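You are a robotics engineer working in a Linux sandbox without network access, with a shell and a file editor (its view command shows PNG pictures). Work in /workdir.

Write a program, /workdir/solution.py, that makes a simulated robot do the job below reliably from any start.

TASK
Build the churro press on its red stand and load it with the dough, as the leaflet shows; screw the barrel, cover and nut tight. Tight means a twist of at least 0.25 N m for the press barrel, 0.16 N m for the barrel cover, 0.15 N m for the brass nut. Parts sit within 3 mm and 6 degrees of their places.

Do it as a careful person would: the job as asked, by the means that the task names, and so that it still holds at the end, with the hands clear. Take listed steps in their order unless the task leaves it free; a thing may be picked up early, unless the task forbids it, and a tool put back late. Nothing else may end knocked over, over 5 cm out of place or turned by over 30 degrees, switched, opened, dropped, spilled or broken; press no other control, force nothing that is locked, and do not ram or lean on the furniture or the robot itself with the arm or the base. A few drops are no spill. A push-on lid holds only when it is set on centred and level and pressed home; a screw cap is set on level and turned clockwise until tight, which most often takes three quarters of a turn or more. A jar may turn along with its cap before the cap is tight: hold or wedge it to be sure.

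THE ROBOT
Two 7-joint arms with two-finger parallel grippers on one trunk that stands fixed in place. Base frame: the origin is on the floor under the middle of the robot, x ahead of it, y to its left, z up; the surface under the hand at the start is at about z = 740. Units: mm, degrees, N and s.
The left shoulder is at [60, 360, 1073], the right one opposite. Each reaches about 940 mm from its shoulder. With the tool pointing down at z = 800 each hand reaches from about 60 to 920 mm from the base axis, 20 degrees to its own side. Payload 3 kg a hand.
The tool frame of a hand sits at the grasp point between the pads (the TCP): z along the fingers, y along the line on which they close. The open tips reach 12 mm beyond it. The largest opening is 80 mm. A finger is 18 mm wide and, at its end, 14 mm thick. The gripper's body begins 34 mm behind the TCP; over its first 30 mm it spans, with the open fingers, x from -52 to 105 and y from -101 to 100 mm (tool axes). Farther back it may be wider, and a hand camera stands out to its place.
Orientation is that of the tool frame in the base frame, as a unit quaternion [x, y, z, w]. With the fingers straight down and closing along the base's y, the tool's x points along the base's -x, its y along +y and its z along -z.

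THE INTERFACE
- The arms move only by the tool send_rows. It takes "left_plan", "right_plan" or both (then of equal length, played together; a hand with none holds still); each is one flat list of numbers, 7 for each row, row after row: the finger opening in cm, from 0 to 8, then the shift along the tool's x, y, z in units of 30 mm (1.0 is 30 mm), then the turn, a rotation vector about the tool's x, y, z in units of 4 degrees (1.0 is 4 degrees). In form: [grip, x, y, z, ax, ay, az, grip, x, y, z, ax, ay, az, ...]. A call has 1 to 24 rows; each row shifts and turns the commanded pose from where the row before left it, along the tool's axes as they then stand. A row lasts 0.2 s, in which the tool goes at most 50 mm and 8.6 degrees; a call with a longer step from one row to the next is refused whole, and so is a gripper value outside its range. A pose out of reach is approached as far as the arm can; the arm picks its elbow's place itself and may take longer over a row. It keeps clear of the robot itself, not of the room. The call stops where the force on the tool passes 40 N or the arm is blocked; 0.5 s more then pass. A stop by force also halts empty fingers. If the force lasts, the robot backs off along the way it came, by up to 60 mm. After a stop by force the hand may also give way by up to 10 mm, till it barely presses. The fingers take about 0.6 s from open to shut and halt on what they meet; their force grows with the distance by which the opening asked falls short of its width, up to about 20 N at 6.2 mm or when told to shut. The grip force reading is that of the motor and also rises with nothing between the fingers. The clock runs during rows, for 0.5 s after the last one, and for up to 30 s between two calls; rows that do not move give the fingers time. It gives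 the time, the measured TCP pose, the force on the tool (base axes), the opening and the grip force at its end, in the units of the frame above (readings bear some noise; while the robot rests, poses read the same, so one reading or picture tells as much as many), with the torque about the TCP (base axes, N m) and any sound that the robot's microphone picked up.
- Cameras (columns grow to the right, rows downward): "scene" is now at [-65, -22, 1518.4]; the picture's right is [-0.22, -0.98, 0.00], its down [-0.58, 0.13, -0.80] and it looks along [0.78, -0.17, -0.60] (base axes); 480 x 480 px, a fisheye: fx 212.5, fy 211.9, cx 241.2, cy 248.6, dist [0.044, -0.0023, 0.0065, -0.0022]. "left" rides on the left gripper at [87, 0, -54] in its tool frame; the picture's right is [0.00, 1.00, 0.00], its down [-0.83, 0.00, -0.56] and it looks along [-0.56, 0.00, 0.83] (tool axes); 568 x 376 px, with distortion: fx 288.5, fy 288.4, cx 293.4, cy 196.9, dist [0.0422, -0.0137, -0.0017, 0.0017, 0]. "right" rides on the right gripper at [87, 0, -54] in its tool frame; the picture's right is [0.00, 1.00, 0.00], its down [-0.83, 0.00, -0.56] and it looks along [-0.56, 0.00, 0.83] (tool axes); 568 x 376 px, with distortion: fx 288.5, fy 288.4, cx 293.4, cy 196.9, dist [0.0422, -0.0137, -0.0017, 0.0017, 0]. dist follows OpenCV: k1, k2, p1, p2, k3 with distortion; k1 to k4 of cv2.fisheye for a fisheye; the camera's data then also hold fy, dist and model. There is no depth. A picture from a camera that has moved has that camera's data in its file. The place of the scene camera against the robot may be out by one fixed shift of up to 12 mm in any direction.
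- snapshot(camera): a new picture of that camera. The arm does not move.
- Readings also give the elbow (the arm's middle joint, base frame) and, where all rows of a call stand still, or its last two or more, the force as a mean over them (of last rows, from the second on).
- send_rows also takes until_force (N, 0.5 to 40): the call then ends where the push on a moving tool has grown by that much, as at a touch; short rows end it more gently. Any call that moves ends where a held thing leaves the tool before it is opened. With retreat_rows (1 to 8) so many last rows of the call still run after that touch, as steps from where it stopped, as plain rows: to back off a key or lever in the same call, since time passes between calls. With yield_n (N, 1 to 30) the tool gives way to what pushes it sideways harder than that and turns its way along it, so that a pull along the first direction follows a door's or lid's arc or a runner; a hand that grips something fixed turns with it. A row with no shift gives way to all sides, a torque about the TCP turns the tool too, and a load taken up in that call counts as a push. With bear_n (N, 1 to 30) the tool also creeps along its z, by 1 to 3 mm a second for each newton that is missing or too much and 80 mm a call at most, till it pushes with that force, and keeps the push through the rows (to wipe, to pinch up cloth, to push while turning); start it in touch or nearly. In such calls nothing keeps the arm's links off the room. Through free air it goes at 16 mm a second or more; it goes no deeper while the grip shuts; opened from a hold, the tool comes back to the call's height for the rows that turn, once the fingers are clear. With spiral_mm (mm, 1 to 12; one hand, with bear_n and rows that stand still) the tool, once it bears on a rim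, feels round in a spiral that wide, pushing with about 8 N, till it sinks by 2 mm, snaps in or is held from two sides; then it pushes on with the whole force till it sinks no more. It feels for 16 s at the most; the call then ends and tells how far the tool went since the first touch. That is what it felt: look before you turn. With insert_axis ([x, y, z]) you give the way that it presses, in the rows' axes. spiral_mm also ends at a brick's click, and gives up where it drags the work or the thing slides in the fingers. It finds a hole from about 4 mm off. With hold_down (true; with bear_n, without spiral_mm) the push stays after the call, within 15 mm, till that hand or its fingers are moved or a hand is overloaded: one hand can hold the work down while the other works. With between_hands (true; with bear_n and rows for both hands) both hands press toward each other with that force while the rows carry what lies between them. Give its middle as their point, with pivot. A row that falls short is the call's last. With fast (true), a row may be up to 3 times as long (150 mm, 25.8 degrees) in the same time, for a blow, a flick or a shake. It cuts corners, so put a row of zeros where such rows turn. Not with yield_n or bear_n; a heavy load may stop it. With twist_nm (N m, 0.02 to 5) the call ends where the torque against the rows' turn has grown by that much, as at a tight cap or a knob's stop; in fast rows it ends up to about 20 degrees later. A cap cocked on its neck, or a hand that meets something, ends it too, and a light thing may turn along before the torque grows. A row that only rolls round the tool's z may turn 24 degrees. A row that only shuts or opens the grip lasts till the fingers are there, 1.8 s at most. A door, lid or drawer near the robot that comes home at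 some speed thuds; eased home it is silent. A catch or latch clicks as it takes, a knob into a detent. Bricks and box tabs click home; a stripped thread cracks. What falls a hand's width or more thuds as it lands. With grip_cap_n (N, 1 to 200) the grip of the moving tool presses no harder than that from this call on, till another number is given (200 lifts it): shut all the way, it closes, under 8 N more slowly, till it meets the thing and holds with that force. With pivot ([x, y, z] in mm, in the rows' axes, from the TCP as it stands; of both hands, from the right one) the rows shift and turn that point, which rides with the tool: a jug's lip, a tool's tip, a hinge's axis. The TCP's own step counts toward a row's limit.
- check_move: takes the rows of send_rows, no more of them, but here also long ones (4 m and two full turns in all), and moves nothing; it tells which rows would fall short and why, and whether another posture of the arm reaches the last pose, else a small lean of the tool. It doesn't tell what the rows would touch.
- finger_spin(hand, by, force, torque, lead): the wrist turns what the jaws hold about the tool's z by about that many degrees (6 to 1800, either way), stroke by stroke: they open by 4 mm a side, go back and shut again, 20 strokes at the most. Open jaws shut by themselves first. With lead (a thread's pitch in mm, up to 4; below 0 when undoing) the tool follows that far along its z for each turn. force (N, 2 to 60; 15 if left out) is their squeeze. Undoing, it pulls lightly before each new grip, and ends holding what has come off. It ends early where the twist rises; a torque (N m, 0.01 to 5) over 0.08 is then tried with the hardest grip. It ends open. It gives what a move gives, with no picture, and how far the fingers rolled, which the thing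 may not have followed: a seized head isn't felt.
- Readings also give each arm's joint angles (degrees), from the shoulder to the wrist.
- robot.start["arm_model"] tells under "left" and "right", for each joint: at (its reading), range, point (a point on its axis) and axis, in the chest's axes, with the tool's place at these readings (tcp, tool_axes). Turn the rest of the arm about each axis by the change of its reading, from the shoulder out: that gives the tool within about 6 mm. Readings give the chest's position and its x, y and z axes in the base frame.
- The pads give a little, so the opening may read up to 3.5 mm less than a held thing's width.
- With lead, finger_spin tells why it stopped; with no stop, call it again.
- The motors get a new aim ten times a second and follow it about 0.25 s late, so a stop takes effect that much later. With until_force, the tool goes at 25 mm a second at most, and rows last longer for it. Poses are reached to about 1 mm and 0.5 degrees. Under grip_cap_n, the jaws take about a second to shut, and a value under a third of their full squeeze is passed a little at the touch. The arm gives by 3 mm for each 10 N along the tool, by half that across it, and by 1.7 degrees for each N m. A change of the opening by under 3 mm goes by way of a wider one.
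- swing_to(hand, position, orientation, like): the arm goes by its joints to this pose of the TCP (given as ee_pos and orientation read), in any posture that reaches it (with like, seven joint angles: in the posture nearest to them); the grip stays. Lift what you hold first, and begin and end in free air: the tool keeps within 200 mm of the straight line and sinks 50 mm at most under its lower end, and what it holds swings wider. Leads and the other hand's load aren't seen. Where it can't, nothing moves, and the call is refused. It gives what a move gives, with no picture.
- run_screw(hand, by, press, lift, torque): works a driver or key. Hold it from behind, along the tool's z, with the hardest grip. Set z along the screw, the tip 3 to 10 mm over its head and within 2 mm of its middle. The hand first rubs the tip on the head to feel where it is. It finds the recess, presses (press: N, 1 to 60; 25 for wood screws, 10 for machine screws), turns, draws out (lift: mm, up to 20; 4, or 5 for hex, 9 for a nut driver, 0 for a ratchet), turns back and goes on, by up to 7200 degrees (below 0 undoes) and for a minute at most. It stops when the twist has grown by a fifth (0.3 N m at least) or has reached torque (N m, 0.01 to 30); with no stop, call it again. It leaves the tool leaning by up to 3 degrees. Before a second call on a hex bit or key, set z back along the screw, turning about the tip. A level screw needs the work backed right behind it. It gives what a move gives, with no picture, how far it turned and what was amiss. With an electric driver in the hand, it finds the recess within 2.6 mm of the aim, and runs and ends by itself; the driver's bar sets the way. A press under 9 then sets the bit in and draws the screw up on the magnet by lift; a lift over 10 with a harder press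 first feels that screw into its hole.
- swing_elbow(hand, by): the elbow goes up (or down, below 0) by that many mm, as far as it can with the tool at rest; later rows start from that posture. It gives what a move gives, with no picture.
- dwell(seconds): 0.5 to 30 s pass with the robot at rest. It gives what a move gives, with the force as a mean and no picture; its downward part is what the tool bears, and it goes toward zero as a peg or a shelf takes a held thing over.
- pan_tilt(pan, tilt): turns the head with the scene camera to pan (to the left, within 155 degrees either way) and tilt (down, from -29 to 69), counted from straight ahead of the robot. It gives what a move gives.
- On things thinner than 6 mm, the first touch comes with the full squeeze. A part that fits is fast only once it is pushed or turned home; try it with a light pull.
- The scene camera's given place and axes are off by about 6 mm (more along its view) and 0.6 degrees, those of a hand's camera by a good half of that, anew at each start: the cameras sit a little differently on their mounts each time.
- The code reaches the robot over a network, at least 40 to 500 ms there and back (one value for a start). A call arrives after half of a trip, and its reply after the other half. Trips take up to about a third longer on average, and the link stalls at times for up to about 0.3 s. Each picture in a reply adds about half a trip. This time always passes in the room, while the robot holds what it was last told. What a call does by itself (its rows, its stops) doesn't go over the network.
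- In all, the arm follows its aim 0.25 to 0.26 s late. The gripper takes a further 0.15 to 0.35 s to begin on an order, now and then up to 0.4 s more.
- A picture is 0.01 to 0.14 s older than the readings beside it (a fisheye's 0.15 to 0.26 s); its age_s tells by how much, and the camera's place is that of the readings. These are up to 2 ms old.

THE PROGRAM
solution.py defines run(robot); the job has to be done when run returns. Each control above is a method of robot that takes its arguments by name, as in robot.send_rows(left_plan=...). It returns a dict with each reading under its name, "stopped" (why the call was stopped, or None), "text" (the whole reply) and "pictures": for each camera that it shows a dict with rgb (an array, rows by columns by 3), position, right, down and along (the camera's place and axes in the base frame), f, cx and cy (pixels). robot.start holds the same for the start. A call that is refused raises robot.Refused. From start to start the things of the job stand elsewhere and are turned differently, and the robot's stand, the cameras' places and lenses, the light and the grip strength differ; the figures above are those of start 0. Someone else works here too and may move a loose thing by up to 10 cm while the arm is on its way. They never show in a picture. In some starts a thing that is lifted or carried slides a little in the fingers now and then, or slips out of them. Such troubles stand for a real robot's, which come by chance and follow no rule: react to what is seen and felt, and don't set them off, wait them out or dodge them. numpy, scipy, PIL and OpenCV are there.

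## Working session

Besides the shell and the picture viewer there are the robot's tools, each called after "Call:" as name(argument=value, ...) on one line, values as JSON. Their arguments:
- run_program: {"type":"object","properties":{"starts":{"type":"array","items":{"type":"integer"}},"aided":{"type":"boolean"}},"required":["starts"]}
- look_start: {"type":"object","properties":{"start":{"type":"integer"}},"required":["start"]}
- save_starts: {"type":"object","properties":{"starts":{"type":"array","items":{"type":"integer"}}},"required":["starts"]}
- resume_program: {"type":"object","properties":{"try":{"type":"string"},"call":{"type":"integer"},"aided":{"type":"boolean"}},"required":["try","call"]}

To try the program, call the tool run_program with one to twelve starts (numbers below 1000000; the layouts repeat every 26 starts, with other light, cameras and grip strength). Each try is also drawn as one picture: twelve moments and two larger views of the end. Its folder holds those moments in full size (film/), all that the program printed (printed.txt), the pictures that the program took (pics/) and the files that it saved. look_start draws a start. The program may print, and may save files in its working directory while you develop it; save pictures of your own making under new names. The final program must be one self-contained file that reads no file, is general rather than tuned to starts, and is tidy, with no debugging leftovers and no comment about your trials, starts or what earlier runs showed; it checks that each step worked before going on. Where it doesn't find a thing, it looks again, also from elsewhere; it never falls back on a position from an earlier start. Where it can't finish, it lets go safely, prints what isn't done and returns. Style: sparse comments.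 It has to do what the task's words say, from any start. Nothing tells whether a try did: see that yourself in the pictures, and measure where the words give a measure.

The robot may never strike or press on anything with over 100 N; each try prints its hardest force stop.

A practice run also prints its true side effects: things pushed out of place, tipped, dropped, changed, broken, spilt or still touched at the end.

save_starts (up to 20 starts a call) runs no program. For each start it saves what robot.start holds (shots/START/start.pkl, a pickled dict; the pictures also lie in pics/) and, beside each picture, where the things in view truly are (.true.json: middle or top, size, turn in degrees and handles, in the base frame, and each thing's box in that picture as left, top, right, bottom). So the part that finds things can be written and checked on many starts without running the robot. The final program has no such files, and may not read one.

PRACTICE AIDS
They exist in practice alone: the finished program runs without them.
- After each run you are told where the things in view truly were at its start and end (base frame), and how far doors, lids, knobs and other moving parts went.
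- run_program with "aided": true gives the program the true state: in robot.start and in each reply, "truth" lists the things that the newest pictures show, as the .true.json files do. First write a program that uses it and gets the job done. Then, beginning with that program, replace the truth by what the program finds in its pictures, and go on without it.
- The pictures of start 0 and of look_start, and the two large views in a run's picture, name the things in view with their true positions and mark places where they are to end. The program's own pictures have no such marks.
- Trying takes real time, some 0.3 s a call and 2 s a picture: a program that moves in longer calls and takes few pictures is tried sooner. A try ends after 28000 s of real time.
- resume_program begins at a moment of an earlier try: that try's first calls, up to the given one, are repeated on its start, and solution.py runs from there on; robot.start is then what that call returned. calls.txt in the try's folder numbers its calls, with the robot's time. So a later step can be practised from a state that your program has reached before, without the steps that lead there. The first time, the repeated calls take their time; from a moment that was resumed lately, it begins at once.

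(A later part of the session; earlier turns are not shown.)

```bash
cd /workdir && ls runs | tail -12; ls runs/021_start24 | head -20; cat runs/021_start24/printed.txt | tail -30; cat lg.py; cat t_plan.py; cat dev.py
```

```text
020_start41
020_start42
020_start44
020_start45
020_start46
020_start47
020_start48
020_start49
020_start51
021_start1
021_start2
021_start24
calls.txt
film
film.png
log.txt
pics
printed.txt
shots.pkl
solution.py
brass nut: the brass nut does not get tight
brass nut: the brass nut does not get tight
The press is built, loaded and screwed tight.
t=2548 calls=1730 cpu=96
import sys,re
f=sys.argv[1]; a,b=int(sys.argv[2]),int(sys.argv[3]); mode=sys.argv[4] if len(sys.argv)>4 else ''
for i,l in enumerate(open(f'runs/{f}/log.txt').read().split('\n')[a-1:b],a):
    l=re.sub(r' +',' ',l).strip().replace('[ ','[').replace(' ]',']').replace('send_ ','')
    if 'TRUTH' in l: l=re.sub(r'(board|nut) d\[[^;]*(74\d|750)\.\][^;]*;','',l); l=re.sub(r'd\[[^\]]*\] dy\S+ ','',l) if 'd' not in mode else l
    l=re.sub(r'STOP stopped in row (\d+) \(\w+ hand\):? (the )?',r'STOP\1 ',l).replace('force on the tool changed by as much as was asked','touch')
    l=re.sub(r'M\[\S+ \S+ (\S+)\]',r'M\1',l) if 'm' not in mode else l
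    if 'q' in mode and (re.match(r'#\d+ t\S+ [lr][12] ',l) and 'STOP' not in l and '=' not in l or l.startswith(('photo','< track','> track','> look','> travel','> shut','> in_hand','> approach','> twist','> close_on','> confirm'))): continue
    print(l[:int(sys.argv[5]) if len(sys.argv)>5 else 170])
import json,glob,pickle,sys,time
exec(compile(''.join(open(f).read() for f in sorted(glob.glob('/workdir/src/[a-f]_*.py'))),'SRC','exec'))
np.set_printoptions(precision=1, suppress=True, linewidth=200)
SH=dict(stand=STAND,collar=COLLAR,nozzle=NOZZLE,ring=RING,barrel=BARREL,roll=DOUGH,plunger=PLUNGER,cover=COVER,handle=HANDLE,nut=NUT,board=BOARD)
def tbody(t):
    n=t['name'].split()[-1]; c=np.array(t['centre'],float)
    if n=='leaflet': R=about_z(t['yaw']+90); return Body(LEAFLET,Frame(vec(c[:2]-R[:2,0]*96,740),R@about_y(27)))
    sh=SH[n]; R=about_z(t['yaw'])@about_y(t['tilt'] if t['tilt']>3 else 0)
    pos=c-R[:,2]*{STAND:64,NUT:19}.get(sh,sh.height)/2
    for z in (740,752):
        if abs(pos[2]-z)<1 and t['tilt']<2: pos[2]=z
    return Body(sh,Frame(pos,R))
LYING=pickle.load(open('/workdir/lying.pkl','rb'))
class Rb:
    Refused=KeyError
def layout(n):
    r=Rb(); r.start=pickle.load(open(f'/workdir/shots/{n}/start.pkl','rb')); T={}
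    for c in ('scene','left','right'):
        for t in json.load(open(f'/workdir/shots/{n}/pics/000_{c}.true.json'))['things']: T[t['name']]=t
    for d in glob.glob('/workdir/runs/0[12][90]_start*'):
        if d.split('/')[-1][:3] in ('019','020') and int(d.split('start')[-1])%26==n:
            for l in json.load(open(d+'/log.json')):
                for t in l['truth']: T.setdefault(t['name'],t)
    job=Job(r); job.scene.bodies={b.shape:b for b in map(tbody,[t for t in T.values() if t['name'].split()[-1] in [*SH,'leaflet']])}
    for a in job.arms: a.aim=a.rest
    if n in LYING: job.scene.bodies[DOUGH]=Body(DOUGH,Frame(*LYING[n]))
    return job
def simulate(job,verbose=False):
    sc,pl=job.scene,job.plan; out=''
    def go(arm,goal):
        o=pl.partner(arm)
        if not o.aim.near(o.rest,1,1) and not o.busy: pl.route(o,o.rest); o.aim=o.rest
        r=pl.route(arm,goal); arm.aim=goal; return len(r)
    def carry(part,dest):
        m=pl.grasp(part,dest)
        if not m: raise Trouble(out+' no grasp '+part.name)
        a=m.arm; a.jaws=m.opening; go(a,m.hover); a.load=gripped(m.end,m.pose); a.jaws=0
        a.read=lambda k,a=a,w=span(a.load):np.array(w) if k=='opening' else Arm.read(a,k)
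        d=dest(a,a.load); go(a,d.hover); sc.bodies[part]=a.load.moved(d.pose.frame); a.load=None; a.aim=d.hover.raised(10); return m,d
    def aside(part):
        nonlocal out
        for k in range(3):
            if pl.grasp(part,pl.spot): break
            b=pl.blocker(part)
            if not b: raise Trouble('stuck '+part.name)
            carry(b,pl.spot); out+=' [blocker %s]'%b.name.split()[-1]
            if pl.grasp(part,pl.seat): return
        m,d=carry(part,pl.spot); out+=' [aside %s %s%d]'%(part.name.split()[-1],m.arm.name[0],m.pose.tilt)
    for p in sc.loose:
        if pl.shut_in(p): out+=' shut-in'; aside(p)
    for p in STEPS:
        if p not in sc.bodies: sc.bodies[p]=sc.seated(p); sc.mounted.append(p); out+=' (no %s)'%p.name; continue
        for k in range(3):
            if pl.grasp(p,pl.seat): break
            aside(p)
        else: raise Trouble(out+' cannot mount '+p.name)
        m,d=carry(p,pl.seat); sc.bodies[p]=sc.seated(p); sc.mounted.append(p)
        out+=' %s:%s%s%s'%(p.name.split()[-1][:3],m.arm.name[0],'/t%d'%m.pose.tilt if m.pose.tilt else '','(%.1f)'%m.cost if m.cost>2.5 else '')
        if p.thread:
            s=pl.screwing(p); out+='~%s%d'%(s.arm.name[0],s.pose.yaw-s.end) if s else '~NONE'
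    h=pl.steadying(range(0,180,15)); out+=' help %s'%(h and '%s %d t%d c%.1f'%(h.arm.name[0],h.pose.yaw-h.arm.kin.heading(h.pose.pos),h.pose.tilt,h.cost))
    if h: go(h.arm,h.hover)
    return out
if __name__=='__main__':
    for n in map(int,sys.argv[1:]):
        t0=time.time()
        try: out=simulate(layout(n))
        except Trouble as e: out='TROUBLE %s'%e
        print(n,out,'%.0fs'%(time.time()-t0),flush=True)
import json,glob,pickle,sys,os,time
SRC=''.join(open(f).read() for f in sorted(glob.glob('/workdir/src/[a-c]_*.py')) if 'motion' not in f)
exec(compile(SRC,'SRC','exec'))
np.set_printoptions(precision=2, suppress=True, linewidth=200)
SH=dict(stand=STAND,collar=COLLAR,nozzle=NOZZLE,ring=RING,barrel=BARREL,roll=DOUGH,plunger=PLUNGER,cover=COVER,handle=HANDLE,nut=NUT,board=BOARD)
def tbody(t):
    sh=SH.get(t['name'].split()[-1])
    if sh is None: return None
    R=about_z(t['yaw'])
    if t['tilt']>3: R=about_z(t['yaw'])@about_y(t['tilt'])
    c=np.array(t['centre'],float)
    H={STAND:64,NUT:19}.get(sh,sh.height)
    pos=c-R[:,2]*H/2
    if t['tilt']<=1:
        for z in (740,752):
            if abs(pos[2]-z)<1: pos[2]=z
    return Body(sh,Frame(pos,R))
def loadrun(d):
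    L=json.load(open(d+'/log.json'))
    fs=sorted(f for f in glob.glob(d+'/pics/*.png') if 'scene' not in f and '/000_' not in f)
    for l,f in zip(L,fs):
        p=json.load(open(f[:-4]+'.json')); p['rgb']=cv2.imread(f)[:,:,::-1].copy(); l['pic']=p; l['file']=f
        l['tool']=Frame(np.array(l['pos']),np.array(l['rot']))
    return L
RUNS=sorted(glob.glob('/workdir/runs/019_*')+glob.glob('/workdir/runs/020_*'))
def views_of(L):
    cams={'left':Camera(),'right':Camera()}
    V=[]
    for l in L:
        v=View(cams[l['arm']],l['pic'],l['tool'],l['w']); v.l=l; V.append(v)
    return cams,V
def truths(L):
    T={}
    for l in L:
        for t in l['truth']: T[t['name'].split()[-1]]=t
    return T
def draw(v,bodies,k=2,others=(),only=None,hand=False):
    im=cv2.resize(v.l['pic']['rgb'][:,:,::-1],None,fx=k,fy=k,interpolation=cv2.INTER_CUBIC)
    for b in (only or bodies):
        c=v.contour([b],[o for o in bodies if o is not b]+list(others))
        for p,i,o in zip(c.pixels,c.inner,c.outer):
            cv2.circle(im,tuple(np.round(((p+0.5)*k-0.5)*16).astype(int)),int(9*max(1,k/3)),(0,255,0) if i!=o and i<SHINY else (255,255,0),-1,cv2.LINE_AA,4)
    if hand:
        for p in v.project(v.hand.frame.points(v.hand.shape.rims[0])): cv2.circle(im,tuple(np.round(p*k).astype(int)),1,(255,0,255),-1)
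    return im
def crop(v,b,bodies,size=300,pad=1.15):
    P=v.project(b.cloud); c=(P.min(0)+P.max(0))/2; h=max((P.max(0)-P.min(0)).max()/2*pad,12); k=size/2/h
    M=np.array([[k,0,size/2-c[0]*k],[0,k,size/2-c[1]*k]])
    im=cv2.warpAffine(v.l['pic']['rgb'][:,:,::-1],M,(size,size),flags=cv2.INTER_CUBIC)
    ct=v.contour([b],[o for o in bodies if o.shape is not b.shape])
    for p,i,o in zip(ct.pixels,ct.inner,ct.outer):
        cv2.circle(im,tuple(np.round((M@[*p,1])*16).astype(int)),11,(0,255,0) if i!=o and i<SHINY else (255,255,0),-1,cv2.LINE_AA,4)
    return im
MOUNT=Frame(vec(87,0,-54),Rotation.from_matrix(np.array([[0,1,0],[-0.83,0,-0.56],[-0.56,0,0.83]]).T).as_matrix())
def loadpic(f,w=80):
    p=json.load(open(f[:-4]+'.json')); p['rgb']=cv2.imread(f)[:,:,::-1].copy()
    eye=Frame(np.array(p['position']),Rotation.from_matrix(np.array([p['right'],p['down'],p['along']]).T).as_matrix())
    return dict(pic=p,file=f,tool=eye.then(MOUNT.inverse()),w=w,arm='left' if 'left' in f else 'right')
ALL={s.name:s for s in [*SH.values(),LEAFLET]}
def loadshots(run):
    d='/workdir/runs/'+run; S=pickle.load(open(d+'/shots.pkl','rb'))
    fs=sorted((f for f in glob.glob(d+'/pics/*.png') if 'scene' not in f and '/000_' not in f),key=lambda f:int(os.path.basename(f).split('_')[0]))
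    for s,f in zip(S,fs): s['file']=f
    return {s['n']:s for s in S}
def shotview(s):
    f=s['file']; p=json.load(open(f[:-4]+'.json')); p['rgb']=cv2.imread(f)[:,:,::-1].copy()
    cam=Camera(); cam.table=s['table']; cam.error=s['error']; v=View(cam,p,Frame(*s['tool']),s['w']); v.l=dict(pic=p)
    sc=Scene(); sc.bodies={ALL[k]:Body(ALL[k],Frame(*f)) for k,f in s['bodies'].items()}; sc.mounted=[ALL[k] for k in s['mounted']]
    return v,sc
```

View /workdir/start0/pics/000_scene.png

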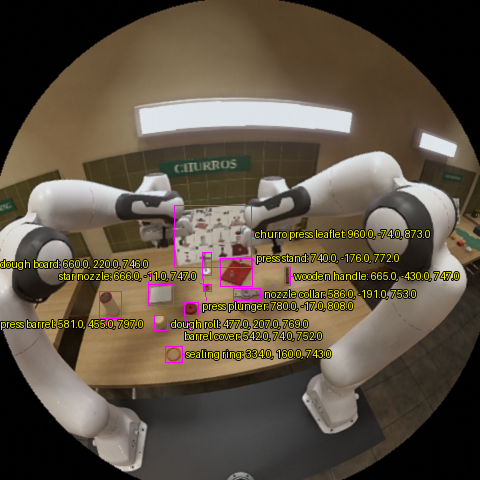

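```bash
cd /workdir && python lg.py 021_start24 1 260 x 190
```

```text
> get_bearings
> survey
> photographs left [([430. 440. 1120.] y0.0 t15.0) ([430. 130. 1120.] y0.0 t15.0) ([660. 90. 1080.] y25.0 t0.0) ([680. 470. 1080.] y-35.0 t0.0)]
> travel left ([430. 440. 1120.] y0.0 t15.0)
#1 t3.2 r12 ([450.2 -519.2 1101.6] y0.0 t0.0) F[0. -0.4 -0.3] M0.01 w80.0
#2 t5.4 l8 ([428.9 439.1 1120.9] y0.0 t14.9) F[0. 0.1 -0.2] M0.01 w80.0
#3 t6.5 l2 ([429.1 438.8 1120.6] y0.0 t14.9) F[0.7 -0.9 0.3] M-0.01 w80.0
photo #4 left j [-4. -22. -6. 132. -5. 85. -8.]
> travel left ([430. 130. 1120.] y0.0 t15.0)
#5 t9.3 l10 ([429.5 128.8 1120.7] y-0.1 t14.9) F[-0.9 -0.2 0.4] M-0.02 w80.0
#6 t10.3 l2 ([429.4 129.3 1120.8] y0.0 t14.9) F[-0.2 0. -0.3] M0.00 w80.0
photo #7 left j [11. -14. 16. 124. 11. 83. 24.]
> travel left ([660. 90. 1080.] y25.0 t0.0)
#8 t12.8 l8 ([662.2 89.1 1080.7] y24.8 t-0.0) F[0.1 -1.3 -0.4] M0.02 w80.0
#9 t13.8 l2 ([661.9 89.2 1080.7] y24.8 t-0.1) F[0.8 0.6 0.3] M0.02 w80.0
photo #10 left j [12. 20. 14. 91. -5. 70. 52.]
> travel left ([680. 470. 1080.] y-35.0 t0.0)
#11 t17.1 l12 ([681.5 470.9 1080.1] y-34.8 t-0.1) F[-0.2 0.5 -0.4] M-0.02 w80.0
#12 t18.1 l2 ([681.5 470.5 1080.3] y-34.8 t-0.1) F[-1.2 0.3 -0.2] M0.01 w80.0
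photo #13 left j [-15. 14. 6. 98. -1. 67. -44.]
> photographs right [([430. -440. 1120.] y0.0 t15.0) ([430. -130. 1120.] y0.0 t15.0) ([660. -90. 1080.] y-25.0 t0.0) ([680. -470. 1080.] y35.0 t0.0)]
> travel right ([430. -440. 1120.] y0.0 t15.0)
#14 t20.6 l8 ([448.8 519.9 1101.1] y0.1 t-0.1) F[0.6 0.4 -0.1] M-0.02 w80.0
#15 t22.2 r5 ([430.5 -440.7 1122.2] y-0.1 t15.1) F[0.4 0.3 0.1] M0.02 w80.0
#16 t23.2 r2 ([430.3 -440.9 1122.2] y-0.1 t15.1) F[-0.2 0.2 0.7] M-0.02 w80.0
photo #17 right j [-4. -22. -6. 132. -5. 85. -8.]
> travel right ([430. -130. 1120.] y0.0 t15.0)
#18 t26.2 r10 ([429.4 -131.2 1120.8] y-0.1 t15.1) F[-0.2 0.1 0.3] M0.03 w80.0
#19 t27.3 r2 ([429.5 -131.5 1120.8] y-0.1 t15.1) F[0.7 -0.2 -0.1] M0.01 w80.0
photo #20 right j [11. -14. 16. 124. 10. 83. 24.]
> travel right ([660. -90. 1080.] y-25.0 t0.0)
#21 t29.8 r8 ([659.8 -92.1 1081.] y-24.8 t-0.2) F[0.1 0.3 0.4] M0.00 w80.0
#22 t30.8 r2 ([659.8 -92.2 1081.1] y-24.8 t-0.2) F[-0.8 -0.2 1.2] M0.01 w80.0
photo #23 right j [12. 19. 15. 92. -5. 70. 52.]
> travel right ([680. -470. 1080.] y35.0 t0.0)
#24 t34.0 r12 ([680.3 -469.6 1080.2] y35.1 t-0.0) F[-1.4 0.6 -0.6] M0.00 w80.0
#25 t35.1 r2 ([680.3 -469.5 1080.4] y35.0 t-0.0) F[0.4 0.8 0.] M-0.01 w80.0
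photo #26 right j [-15. 14. 6. 99. -2. 67. -44.]
> find stand []
< find True
> find dough board []
< find True
> find press barrel []
< find True
> find nozzle collar []
< find True
> find barrel cover []
< find True
> find handle []
< find True
> find plunger []
< find True
> find sealing ring []
< find True
> find dough []
< find True
> find star nozzle []
< find True
> find brass nut []
< find True
> calibrate []
> photographs right [([558.7 -15.6 910.] y144.6 t0.0) ([558.7 -15.6 910.] y54.6 t0.0) ([558.7 -15.6 910.] y-35.4 t0.0)]
> travel right ([558.7 -15.6 910.] y144.6 t0.0)
#27 t55.1 r17 ([557.9 -13.6 909.5] y144.7 t-0.0) F[0.5 0.6 0.4] M0.01 w80.0
#28 t56.1 r2 ([558. -13.9 909.7] y144.6 t-0.0) F[-0.4 0. 0.] M0.00 w80.0
photo #29 right j [7. 25. 29. 114. -16. 46. -99.]
> travel right ([558.7 -15.6 910.] y54.6 t0.0)
#30 t58.4 r7 ([558.8 -15.6 910.9] y54.8 t-0.0) F[0.5 1.2 0.7] M-0.02 w80.0
#31 t59.4 r2 ([558.6 -16. 910.7] y54.8 t-0.0) F[0.9 -0.5 0.1] M0.03 w80.0
photo #32 right j [20. 22. 15. 115. -8. 44. -15.]
> travel right ([558.7 -15.6 910.] y-35.4 t0.0)
#33 t61.6 r7 ([559. -15.7 910.7] y-35.3 t0.1) F[0. -0.5 1.] M0.01 w80.0
#34 t62.7 r2 ([559. -15.8 910.5] y-35.2 t0.1) F[-0.5 -0.8 -0.1] M0.00 w80.0
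photo #35 right j [33. 21. 1. 115. -0. 44. 70.]
> photographs left [([558.7 -15.6 910.] y-147.0 t0.0) ([558.7 -15.6 910.] y-57.0 t0.0) ([558.7 -15.6 910.] y33.0 t0.0)]
> travel left ([558.7 -15.6 910.] y-147.0 t0.0)
#36 t66.7 r16 ([450.6 -521.3 1100.2] y0.2 t0.2) F[0.6 0. -0.1] M0.00 w80.0
#37 t71.8 l22 ([559.3 -15.5 911.3] y-146.9 t0.4) F[-0.2 -0.3 -0.5] M-0.01 w80.0
#38 t72.8 l2 ([559.3 -15.3 911.4] y-146.8 t0.4) F[0.6 -0.6 -0.2] M0.00 w80.0
photo #39 left j [16. 26. 23. 110. -14. 47. -101.]
> travel left ([558.7 -15.6 910.] y-57.0 t0.0)
#40 t75.0 l7 ([559.3 -15.7 910.1] y-57.0 t-0.2) F[-0.9 -0.5 -0.3] M0.01 w80.0
#41 t76.1 l2 ([559.3 -15.5 910.] y-57.1 t-0.1) F[-0.1 0. 0.2] M0.01 w80.0
photo #42 left j [28. 25. 9. 110. -5. 46. -17.]
> travel left ([558.7 -15.6 910.] y33.0 t0.0)
#43 t78.3 l7 ([559.5 -15.8 909.6] y33.2 t0.0) F[-0.5 0.2 0.4] M-0.01 w80.0
#44 t79.3 l2 ([559.6 -15.7 909.8] y33.1 t-0.1) F[0.3 -0.8 0.5] M0.00 w80.0
photo #45 left j [42. 24. -5. 110. 3. 46. 68.]
> calibrate []
TRUTH  
> step nozzle collar
> make_room
> mount nozzle collar
> take nozzle collar
> approach nozzle collar
> travel left ([604.4 266.9 800.5] y36.5 t0.0)
#46 t90.1 l10 ([606.1 267.5 800.] y36.4 t0.0) F[-1.1 0.4 0.8] M0.02 w70.8
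> look left nozzle collar
#47 t91.1 l2 ([606.1 267.6 799.9] y36.4 t-0.1) F[0.4 -0.5 -0.1] M0.04 w70.8
photo #48 left j [19. 28. -9. 125. 8. 27. 40.]
> track nozzle collar
< track True
TRUTH  
< approach Move(-0.1 left ([603.9 267.8 765.5] y36.5 t0.0) o71 <nozzle collar [603.9 267.8 753.] y67 l0.0>)
> close_on Move(-0.1 left ([603.9 267.8 765.5] y36.5 t0.0) o71 <nozzle collar [603.9 267.8 753.] y67 l0.0>) <nozzle collar [603.9 267.8 753.] y67 l0.0>
#49 t92.6 l1 ([605.2 268.6 799.8] y36.4 t-0.1) F[0.9 1. -0.1] M-0.02 w70.8
#50 t93.4 l1 ([605.2 268.6 799.8] y36.4 t-0.1) F[-0.3 0.3 0.] M-0.04 w70.8
#51 t94.2 l1 ([603.9 266.7 801.4] y36.4 t0.2) F[-0.3 -0.1 -0.7] M-0.01 w70.8
#52 t95.0 l1 ([604. 266.7 801.4] y36.4 t0.2) F[-0.3 -0.4 -0.2] M-0.03 w70.8
#53 t95.9 l1 ([604. 268.8 800.6] y36.9 t0.2) F[-0.6 -0.8 -0.3] M-0.04 w70.8
#54 t96.7 l1 ([604. 268.7 800.6] y36.9 t0.2) F[0.1 0.5 0.1] M0.03 w70.8
#55 t97.5 l1 ([604.1 267.7 800.5] y36.4 t-0.5) F[0.1 0.1 0.7] M0.00 w70.8
#56 t100.0 l9 ([603.2 266. 765.3] y36.4 t-0.5) F[-0.2 0.2 0.] M0.00 w70.8 until_force=7
#57 t100.8 l1 ([603.3 266.1 765.4] y36.4 t-0.5) F[0.2 -0.2 -0.7] M0.02 w70.8
#58 t101.6 l1 ([603.2 266.1 765.3] y36.4 t-0.5) F[0. -0.2 0.4] M-0.03 w70.8
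#59 t102.5 l1 ([603.5 268.2 765.3] y36.4 t-0.1) F[0. 0.4 0.6] M-0.02 w70.8
#60 t103.3 l1 ([603.4 268.1 765.3] y36.4 t-0.1) F[1.2 0.4 0.1] M-0.04 w70.8
#61 t104.1 l1 ([604.4 268.5 765.3] y36.8 t0.2) F[0.1 0. -0.3] M0.02 w70.8
#62 t104.9 l1 ([604.4 268.4 765.3] y36.8 t0.2) F[-0.1 1.4 0.6] M0.01 w70.8
#63 t105.8 l1 ([604.4 267.8 765.5] y36.4 t0.2) F[-0.3 0.1 -0.8] M0.00 w70.8
> shut left <nozzle collar [603.9 267.8 753.] y67 l0.0>
#64 t107.5 l1 ([604.2 268. 765.4] y36.4 t0.2) F[-1.3 -0.8 -0.8] M0.00 w47.0
#65 t108.5 l2 ([603.7 267.8 777.5] y36.4 t0.3) F[-0.7 -0.6 -1.5] M0.01 w47.0
#66 t109.5 l2 ([604.2 267.7 800.8] y36.4 t0.2) F[0.8 0.8 -1.5] M0.01 w47.0
< take left
> insert left
> approach stand
> travel left ([558.5 -15.8 848.4] y-116.0 t0.2)
#67 t115.0 l24 ([557.7 -14.9 875.6] y-115.7 t-0.2) F[-0.6 0.6 -1.4] M0.00 w47.0
#68 t115.9 l1 ([558.5 -15.3 850.2] y-116.2 t-0.1) F[-1.7 -0.2 -0.6] M0.02 w47.0
> look left stand
#69 t116.9 l2 ([558.5 -15.2 849.9] y-116.1 t-0.2) F[-0.4 -0.7 -2.2] M0.01 w47.0
photo #70 left j [16. 33. 22. 110. -18. 40. -68.]
> in_hand nozzle collar -116
< in_hand <nozzle collar [558.6 -15. 837.5] y-86 l0.3>
> track_press
< track_press True
TRUTH  
< approach Move(-0.1 left ([558.5 -15.8 811.4] y-116.0 t0.2) o60 None)
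> lower Move(-0.1 left ([558.5 -15.8 811.4] y-116.0 t0.2) o60 None)
#71 t118.2 l1 ([558.5 -15.2 849.9] y-116.1 t-0.2) F[0.2 -0.5 -1.4] M-0.03 w47.0
#72 t119.0 l1 ([558.5 -15.2 849.9] y-116.1 t-0.2) F[-0.1 -0.1 -1.5] M0.01 w47.0
#73 t119.8 l1 ([558.4 -16.3 848.4] y-116.2 t0.3) F[0.2 -0.1 -1.1] M0.04 w47.0
#74 t120.6 l1 ([558.6 -16.1 848.5] y-116.1 t0.3) F[0.7 -0.2 -1.1] M0.00 w47.0
#75 t121.5 l1 ([559.4 -16.6 834.4] y-116.2 t0.3) F[-0.9 -0.1 -1.2] M0.02 w47.0
#76 t122.3 l1 ([559.4 -16.4 834.2] y-116.1 t0.3) F[-0.2 0.5 -1.6] M0.03 w47.0
#77 t123.1 l1 ([558. -15.4 833.5] y-115.6 t0.5) F[0.2 -0.1 -1.5] M0.00 w47.0
#78 t123.9 l1 ([557.9 -15.6 833.5] y-115.6 t0.4) F[-0.7 -0.5 -0.9] M0.04 w47.0
#79 t124.8 l1 ([557.9 -15.7 833.1] y-116.1 t-0.3) F[-0.4 0.1 -1.1] M0.00 w47.0
#80 t125.6 l1 ([558. -15.5 833.1] y-116.2 t-0.2) F[-0.8 -0.6 -0.9] M-0.04 w47.0
#81 t126.4 l1 ([558. -15.6 833.6] y-115.6 t0.3) F[-0.2 -0.1 -1.2] M0.01 w47.0
#82 t127.8 l6 ([558.8 -15.3 827.7] y-115.6 t0.3) F[-0.2 -0.4 -1.3] M0.02 w47.0 until_force=5 STOP3 touch; the commanded pose now li
#83 t129.2 l8 ([558.9 -15.6 824.6] y-115.8 t0.3) F[-0.1 0.7 -1.7] M-0.03 w47.0 until_force=5 STOP4 touch; the commanded pose now li
#84 t130.5 l7 ([558.8 -15.6 824.4] y-115.8 t0.3) F[-0.8 0.1 -0.5] M-0.03 w47.0 until_force=5 STOP3 touch; the commanded pose now li
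#85 t134.5 l4 ([558.3 -16. 811.3] y-116.5 t1.3) F[-1.3 0. 1.] M0.00 w46.6 bear_n=6 spiral_mm=3.5 the left tool went since the first touch: [-0.4, -0.6, -12.9] STOP4 it sank and bears again, 
#86 t135.5 l2 ([558.3 -16. 811.3] y-116.5 t1.3) F[0.4 -0.2 0.3] M-0.02 w46.6
< lower True
> let_go left 60.5 862
#87 t136.8 l1 ([558.3 -16. 811.3] y-116.5 t1.3) F[0.1 0.1 -0.2] M-0.01 w60.9
#88 t137.6 l1 ([558.1 -15.8 818.3] y-116.5 t1.3) F[-0.5 0.1 1.1] M-0.04 w60.9
#89 t139.1 l4 ([558.1 -15.3 862.9] y-116.6 t1.3) F[0.2 0.4 0.7] M-0.05 w60.9
> check left nozzle collar
#90 t140.1 l2 ([558. -15.4 862.8] y-116.6 t1.3) F[0.4 0.4 -0.2] M0.04 w60.9
photo #91 left j [16. 31. 22. 110. -19. 42. -67.]
> track_press
< track_press True
> confirm nozzle collar
< confirm True
TRUTH collar T[559. -15. 799.] y-85 t0;  
> step star nozzle
> mount star nozzle
> take star nozzle
> approach star nozzle
> travel left ([510.2 144.9 792.5] y-120.0 t0.0)
#92 t143.4 l8 ([510.5 144.7 792.3] y-120.3 t-0.2) F[-1. 0. 0.1] M-0.03 w60.9
> look left star nozzle
#93 t144.4 l2 ([510.4 144.7 792.3] y-120.3 t-0.2) F[-0.2 -0.2 0.3] M0.06 w60.9
photo #94 left j [3. 25. 19. 136. -22. 22. -79.]
> track star nozzle
< track True
TRUTH collar T[559. -15. 799.] y-85 t0;  
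< approach Move(0.3 left ([510.4 144.7 757.5] y-120.0 t0.0) o60 <star nozzle [510.4 144.7 747.] y1 l0.0>)
> close_on Move(0.3 left ([510.4 144.7 757.5] y-120.0 t0.0) o60 <star nozzle [510.4 144.7 747.] y1 l0.0>) <star nozzle [510.4 144.7 747.] y1 l0.0>
#95 t145.7 l1 ([510.5 143.7 792.1] y-120.3 t-0.2) F[0.1 0.3 0.5] M-0.01 w60.9
#96 t146.6 l1 ([510.5 143.8 792.1] y-120.3 t-0.2) F[0. -0.9 0.] M0.00 w60.9
#97 t147.4 l1 ([510.4 144.7 792.1] y-119.8 t0.3) F[0. 0.2 0.6] M0.00 w60.9
#98 t148.2 l1 ([510.4 144.6 792.1] y-119.8 t0.3) F[0.4 0.1 0.] M-0.01 w60.9
#99 t150.7 l9 ([511.1 144.8 756.9] y-119.8 t0.3) F[0.9 -0.1 0.1] M0.02 w60.9 until_force=7
#100 t151.5 l1 ([511. 144.8 757.] y-119.8 t0.3) F[1.1 -0.8 0.1] M0.01 w60.9
#101 t152.3 l1 ([511. 144.8 756.9] y-119.8 t0.3) F[-0.4 -0.2 0.8] M0.00 w60.9
#102 t153.1 l1 ([510. 144.9 756.9] y-119.8 t-0.0) F[-0.2 -0.9 -0.5] M-0.01 w60.9
#103 t153.9 l1 ([510.1 145. 756.9] y-119.7 t0.0) F[-0.2 -0.2 -0.1] M-0.02 w60.9
#104 t154.8 l1 ([511.2 144.8 758.2] y-120.3 t-0.5) F[0.8 -0.8 0.] M-0.01 w60.9
#105 t155.6 l1 ([511.2 145.1 758.] y-120.3 t-0.5) F[0.4 0.5 -0.4] M0.02 w60.9
#106 t156.4 l1 ([510.1 145.2 758.2] y-120.3 t0.4) F[0.2 -0.3 -0.1] M0.01 w60.9
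> shut left <star nozzle [510.4 144.7 747.] y1 l0.0>
#107 t158.3 l1 ([510. 145.1 758.1] y-119.9 t0.4) F[0.3 0.5 0.1] M-0.01 w35.4
#108 t159.4 l2 ([509.6 144.3 769.5] y-119.9 t0.4) F[-0.1 0.8 -1.9] M0.04 w35.4
#109 t160.4 l2 ([509.7 144. 792.] y-119.9 t0.3) F[-0.4 -0.5 -0.5] M-0.02 w35.4
< take left
> insert left
> approach stand
> travel left ([558.8 -14.9 850.1] y-120.0 t0.4)
#110 t163.2 l10 ([557.1 -16.4 851.6] y-119.9 t0.6) F[-0.2 1. -1.] M-0.01 w35.4
> look left stand
#111 t164.2 l2 ([557. -15.9 851.3] y-119.9 t0.6) F[-0.2 0.3 -0.7] M0.02 w35.4
photo #112 left j [15. 33. 23. 110. -20. 41. -70.]
> in_hand star nozzle -120
< in_hand <star nozzle [556.2 -17.7 839.2] y1 l1.7>
> track_press
< track_press True
TRUTH collar T[559. -15. 799.] y-85 t0; nozzle T[557. -16. 840.] y56 t0;  
< approach Move(0.2 left ([559.5 -13.7 827.2] y-120.0 t2.3) o49 None)
> lower Move(0.2 left ([559.5 -13.7 827.2] y-120.0 t2.3) o49 None)
#113 t165.6 l1 ([557.8 -14.3 852.] y-119.8 t2.7) F[0.1 0.4 -1.1] M0.01 w35.4
#114 t166.4 l1 ([557.6 -14.4 852.] y-119.9 t2.6) F[-0.5 0.1 -2.] M0.00 w35.4
#115 t167.2 l1 ([559.4 -13. 850.3] y-119.8 t2.4) F[-0.3 0.4 -0.8] M0.00 w35.4
#116 t168.1 l1 ([559.4 -13.4 850.5] y-119.8 t2.4) F[0.2 -0.2 -0.7] M-0.02 w35.4
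#117 t168.9 l1 ([559.6 -14.4 851.4] y-120.4 t2.0) F[0. -0.2 -0.5] M0.03 w35.4
#118 t169.7 l1 ([559.5 -14.2 851.3] y-120.4 t2.0) F[-0.5 0.5 -0.9] M0.03 w35.4
#119 t170.6 l1 ([559.6 -12.9 851.2] y-119.9 t2.2) F[0. 0.3 -1.4] M0.00 w35.4
#120 t171.4 l1 ([559.3 -13.8 836.4] y-119.9 t2.2) F[-0.2 0.5 -0.4] M-0.02 w35.4
#121 t172.2 l1 ([559.3 -13.7 836.] y-119.9 t2.2) F[0.4 0.5 -0.9] M0.02 w35.4
#122 t173.3 l2 ([560.5 -13.5 830.5] y-119.9 t2.2) F[0.8 0.6 -1.2] M0.01 w35.4 until_force=5
#123 t174.8 l7 ([560.4 -13.7 828.5] y-119.9 t2.2) F[-0.2 0.1 -0.8] M-0.01 w35.4 until_force=4 STOP4 touch; the commanded pose now li
#124 t176.2 l6 ([560.2 -13.3 828.3] y-119.8 t2.4) F[-0.4 0.2 1.] M0.00 w35.4 until_force=4 STOP4 touch; the commanded pose now li
< lower True
> let_go left 49.2 872
#125 t177.6 l1 ([560.1 -13.3 828.3] y-119.8 t2.4) F[-0.1 -0.2 -0.2] M-0.02 w49.4
#126 t178.4 l1 ([560. -13.3 835.] y-119.8 t2.4) F[0.2 0.4 0.3] M0.00 w49.4
#127 t179.4 l2 ([560.4 -13.4 870.3] y-119.8 t2.4) F[0.6 -0.6 0.4] M0.00 w49.4
> check left star nozzle
#128 t180.4 l2 ([560.5 -13.5 870.2] y-119.8 t2.5) F[-0.4 0.4 0.3] M-0.03 w49.4
photo #129 left j [15. 31. 23. 110. -21. 44. -69.]
> track_press
< track_press True
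> confirm star nozzle
< confirm True
TRUTH nozzle T[560. -13. 817.] y55 t7;  
> step sealing ring
> mount sealing ring
> take sealing ring
> approach sealing ring
> travel left ([427.5 323.1 788.5] y-120.0 t0.0)
#130 t184.4 l11 ([427.7 323.6 790.2] y-120.2 t0.4) F[-1. -0.4 -0.2] M0.01 w80.2
> look left sealing ring
#131 t185.4 l2 ([427.8 323.6 790.2] y-120.1 t-0.1) F[-0.1 0.3 0.9] M-0.03 w80.2
photo #132 left j [-16. 13. 16. 159. -22. 9. -98.]
> track sealing ring
< track True
TRUTH nozzle T[560. -13. 817.] y55 t7;  
< approach Move(0.4 left ([427.4 322.2 753.5] y-120.0 t0.0) o80 <sealing ring [427.4 322.2 743.] y-0 l0.0>)
> close_on Move(0.4 left ([427.4 322.2 753.5] y-120.0 t0.0) o80 <sealing ring [427.4 322.2 743.] y-0 l0.0>) <sealing ring [427.4 322.2 743.] y-0 l0.0>
#133 t187.0 l1 ([427.8 322.5 790.4] y-120.1 t-0.1) F[0.7 1.2 0.6] M0.03 w80.2
#134 t187.8 l1 ([427.8 322.5 790.4] y-120.1 t-0.1) F[-0.1 -0.2 -1.] M0.03 w80.2
#135 t188.6 l1 ([426.8 322.8 787.] y-120.1 t-0.1) F[1.1 -0.4 0.8] M0.00 w80.2
#136 t189.5 l1 ([426.8 322.7 787.1] y-120.1 t-0.1) F[-0.2 1. 0.3] M0.03 w80.2
#137 t190.3 l1 ([428. 321.6 789.2] y-120.1 t0.4) F[0.8 0.2 0.3] M-0.02 w80.2
#138 t191.1 l1 ([428. 321.7 789.2] y-120.1 t0.4) F[-0.3 -0.3 -0.3] M-0.02 w80.2
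#139 t191.9 l1 ([427.8 322.9 788.1] y-119.6 t0.0) F[-0.3 0.8 -0.3] M-0.01 w80.2
```

```bash
cd /workdir && cat exlib.py | head -120; tail -5 runs/021_start24/calls.txt
```

```text
np.set_printoptions(precision=2, suppress=True, linewidth=200)
def brief(a,tag=''):
    r=a.link.now; p=a.pose
    known=('chest','head','elbow','joint','time','ee_pos','orientation','force','torque','opening','stopped in','stops so')
    extra=[l for l in r['text'].split('\n') if not any(k in l.split(':')[0] for k in known)]
    print('  ',tag,'t',r['time'],p.pos,'yaw %.1f %.1f'%(p.yaw,p.tilt),'F',a.force,'M',a.read('wrist_torque'),'w',a.read('opening'),*extra,(r['stopped'] or '')[:75])
def truth(link,cam='scene'):
    return {t['name'].split()[-1]:t for t in link('snapshot',camera=cam)['truth']}
def show(link,names,cam='scene'):
    T=truth(link,cam); print('   TRUE',*[(n,T.get(n) and (T[n]['centre'],T[n]['yaw'],T[n]['tilt'])) for n in names.split()])
def pick(a,c,z,yaw,w,high,tilt=0):
    g=Pose(vec(c['centre'][:2],z),yaw,tilt); a.jaws=min(80,w+24)
    a.move(a.aim.at(max(high,a.aim.pos[2])),g.at(high),g.raised(20)); a.settle(g.raised(10)); a.feel(g); a.set_jaws(0); brief(a,'grip')
    a.move(g.raised(15),speed=10); a.move(g.at(high))
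def release(a,w,up=60):
    a.set_jaws(w); a.move(a.aim.raised(15),speed=10); a.move(a.aim.raised(up))
def insert(a,S,yaw,high,z0,zs,tilt=0,sp=4):
    g=Pose(vec(S,zs),yaw,tilt); a.move(g.at(high),g.at(z0+10)); a.settle(g.at(z0)); a.feel(g.raised(-3)); brief(a,'touch')
    if a.pose.pos[2]>zs+1.5: a.pause(4,bear_n=9,spiral_mm=sp,insert_axis=list(-a.frame.rot[2])); brief(a,'spiral')
def pick2(a,name,dz,yaw,w,high,tilt=0):
    for k in range(4):
        c=truth(a.link)[name]; yw=yaw(c) if callable(yaw) else yaw
        g=Pose(vec(c['centre'][:2],c['centre'][2]+dz),yw,tilt); a.jaws=min(80,w+24)
        a.move(a.aim.at(max(high,a.aim.pos[2])),g.at(high),g.raised(30))
        c2=truth(a.link,a.name).get(name,c)
        if norm(np.array(c2['centre'])-c['centre'])>1.5: print('moved'); continue
        a.settle(g.raised(10)); a.feel(g,force=7); a.set_jaws(0); brief(a,'grip '+name)
        try:
            a.move(g.raised(15),speed=10); a.move(g.at(high))
            if a.read('opening')>3: return
        except Lost: print('lost')
def strokes(a,S,y0,y1,tilt,tw,hold,w,names,n=14):
    for k in range(n):
        p=a.pose; dn=list(-p.frame.rot[2]); e=Pose(vec(S,p.pos[2]),y1,tilt)
        a.move(e._replace(yaw=y0))
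        stop=a.send(a.line([e],spin=7.5),twist_nm=tw,bear_n=4,insert_axis=dn); brief(a,'stroke')
        if k==0: print(a.read('joint angles'))
        if stop: break
        z=a.pose.pos[2]; a.set_jaws(w); a.move(Pose(vec(S,z+0.7),y0,tilt)); show(a.link,names,a.name); a.set_jaws(0)
    a.pause(3); brief(a,'held')
    for i in range(6):
        if abs(a.read('wrist_torque')[2])>hold: break
        a.send([a.aim._replace(yaw=a.aim.yaw-0.5)]*3); brief(a,'tweak')
1726 2541.3 s send_rows
1727 2542.2 s send_rows
1728 2543.2 s send_rows
1729 2544.4 s send_rows
1730 2548.1 s send_rows
```

```bash
cd /workdir && grep -l finger_spin ex*.py runs/*/solution.py | head; grep -h -A3 -B3 finger_spin ex*.py | head -80; for d in runs/*; do if grep -q finger_spin $d/calls.txt 2>/dev/null; then echo $d; grep -B1 -A1 finger_spin $d/calls.txt | head -12; fi; done
```

```text
ex6.py
ex8.py
runs/010_start14/solution.py
runs/011_start14/solution.py
runs/013_start24/solution.py
runs/014_start24/solution.py
    b.show('collar stand nozzle ring barrel',h)

    for i in range(3):
        b.last=r=robot.finger_spin(hand=h,by=1300,force=20,torque=0.35,lead=2); print(r['stopped'],r['time']); brief(r,h,'spin'); b.cmd[h]=None
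        b.show('collar stand ring barrel',h)
        if r['stopped']: break
    b.grip(h,0)
--
    pick(a,T['nozzle'],757,0,36,940); insert(a,S,0,940,835,825); release(a,60,100)
    pick(a,T['ring'],753.5,-30,59,940); insert(a,S,-90,940,840,811.5); release(a,80,100)
    pick(a,T['barrel'],840,0,58,980); insert(a,S,-45,980,928,910)
    link('finger_spin',hand='left',by=1500,force=20,torque=0.35,lead=2); a.sync(); a.jaws=72; brief(a,'spin'); release(a,80,80)
    pick(a,T['roll'],814,0,43,1020); insert(a,S,0,1020,990,934); release(a,70,80); show(link,'barrel roll',a.name)
    a.park(); a=R
    pick(a,T['plunger'],856,T['plunger']['yaw']-90,10,1060); insert(a,S,sy+90,1060,1042,996); release(a,50,80); show(link,'barrel roll plunger',a.name)
--
    g=Pose(vec(P['centre'][:2],1036),100); a.move(g.at(1070)); a.settle(g); link('snapshot',camera='right'); a.feel(g.at(1010)); brief(a,'nut'); show(link,'plunger handle nut',a.name)
    a.pause(4,bear_n=6,spiral_mm=2); brief(a,'spiral'); show(link,'plunger handle nut',a.name)
    for i in range(5):
        link('finger_spin',hand='right',by=360,force=15,torque=0.2,lead=1); a.sync(); brief(a,'spin'); show(link,'plunger handle nut',a.name)
        if link.now['stopped']: break
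runs/013_start24
92 150.1 s snapshot
93 222.0 s finger_spin
94 222.1 s snapshot
runs/014_start24
94 139.9 s send_rows
95 162.5 s finger_spin
96 163.5 s send_rows
```

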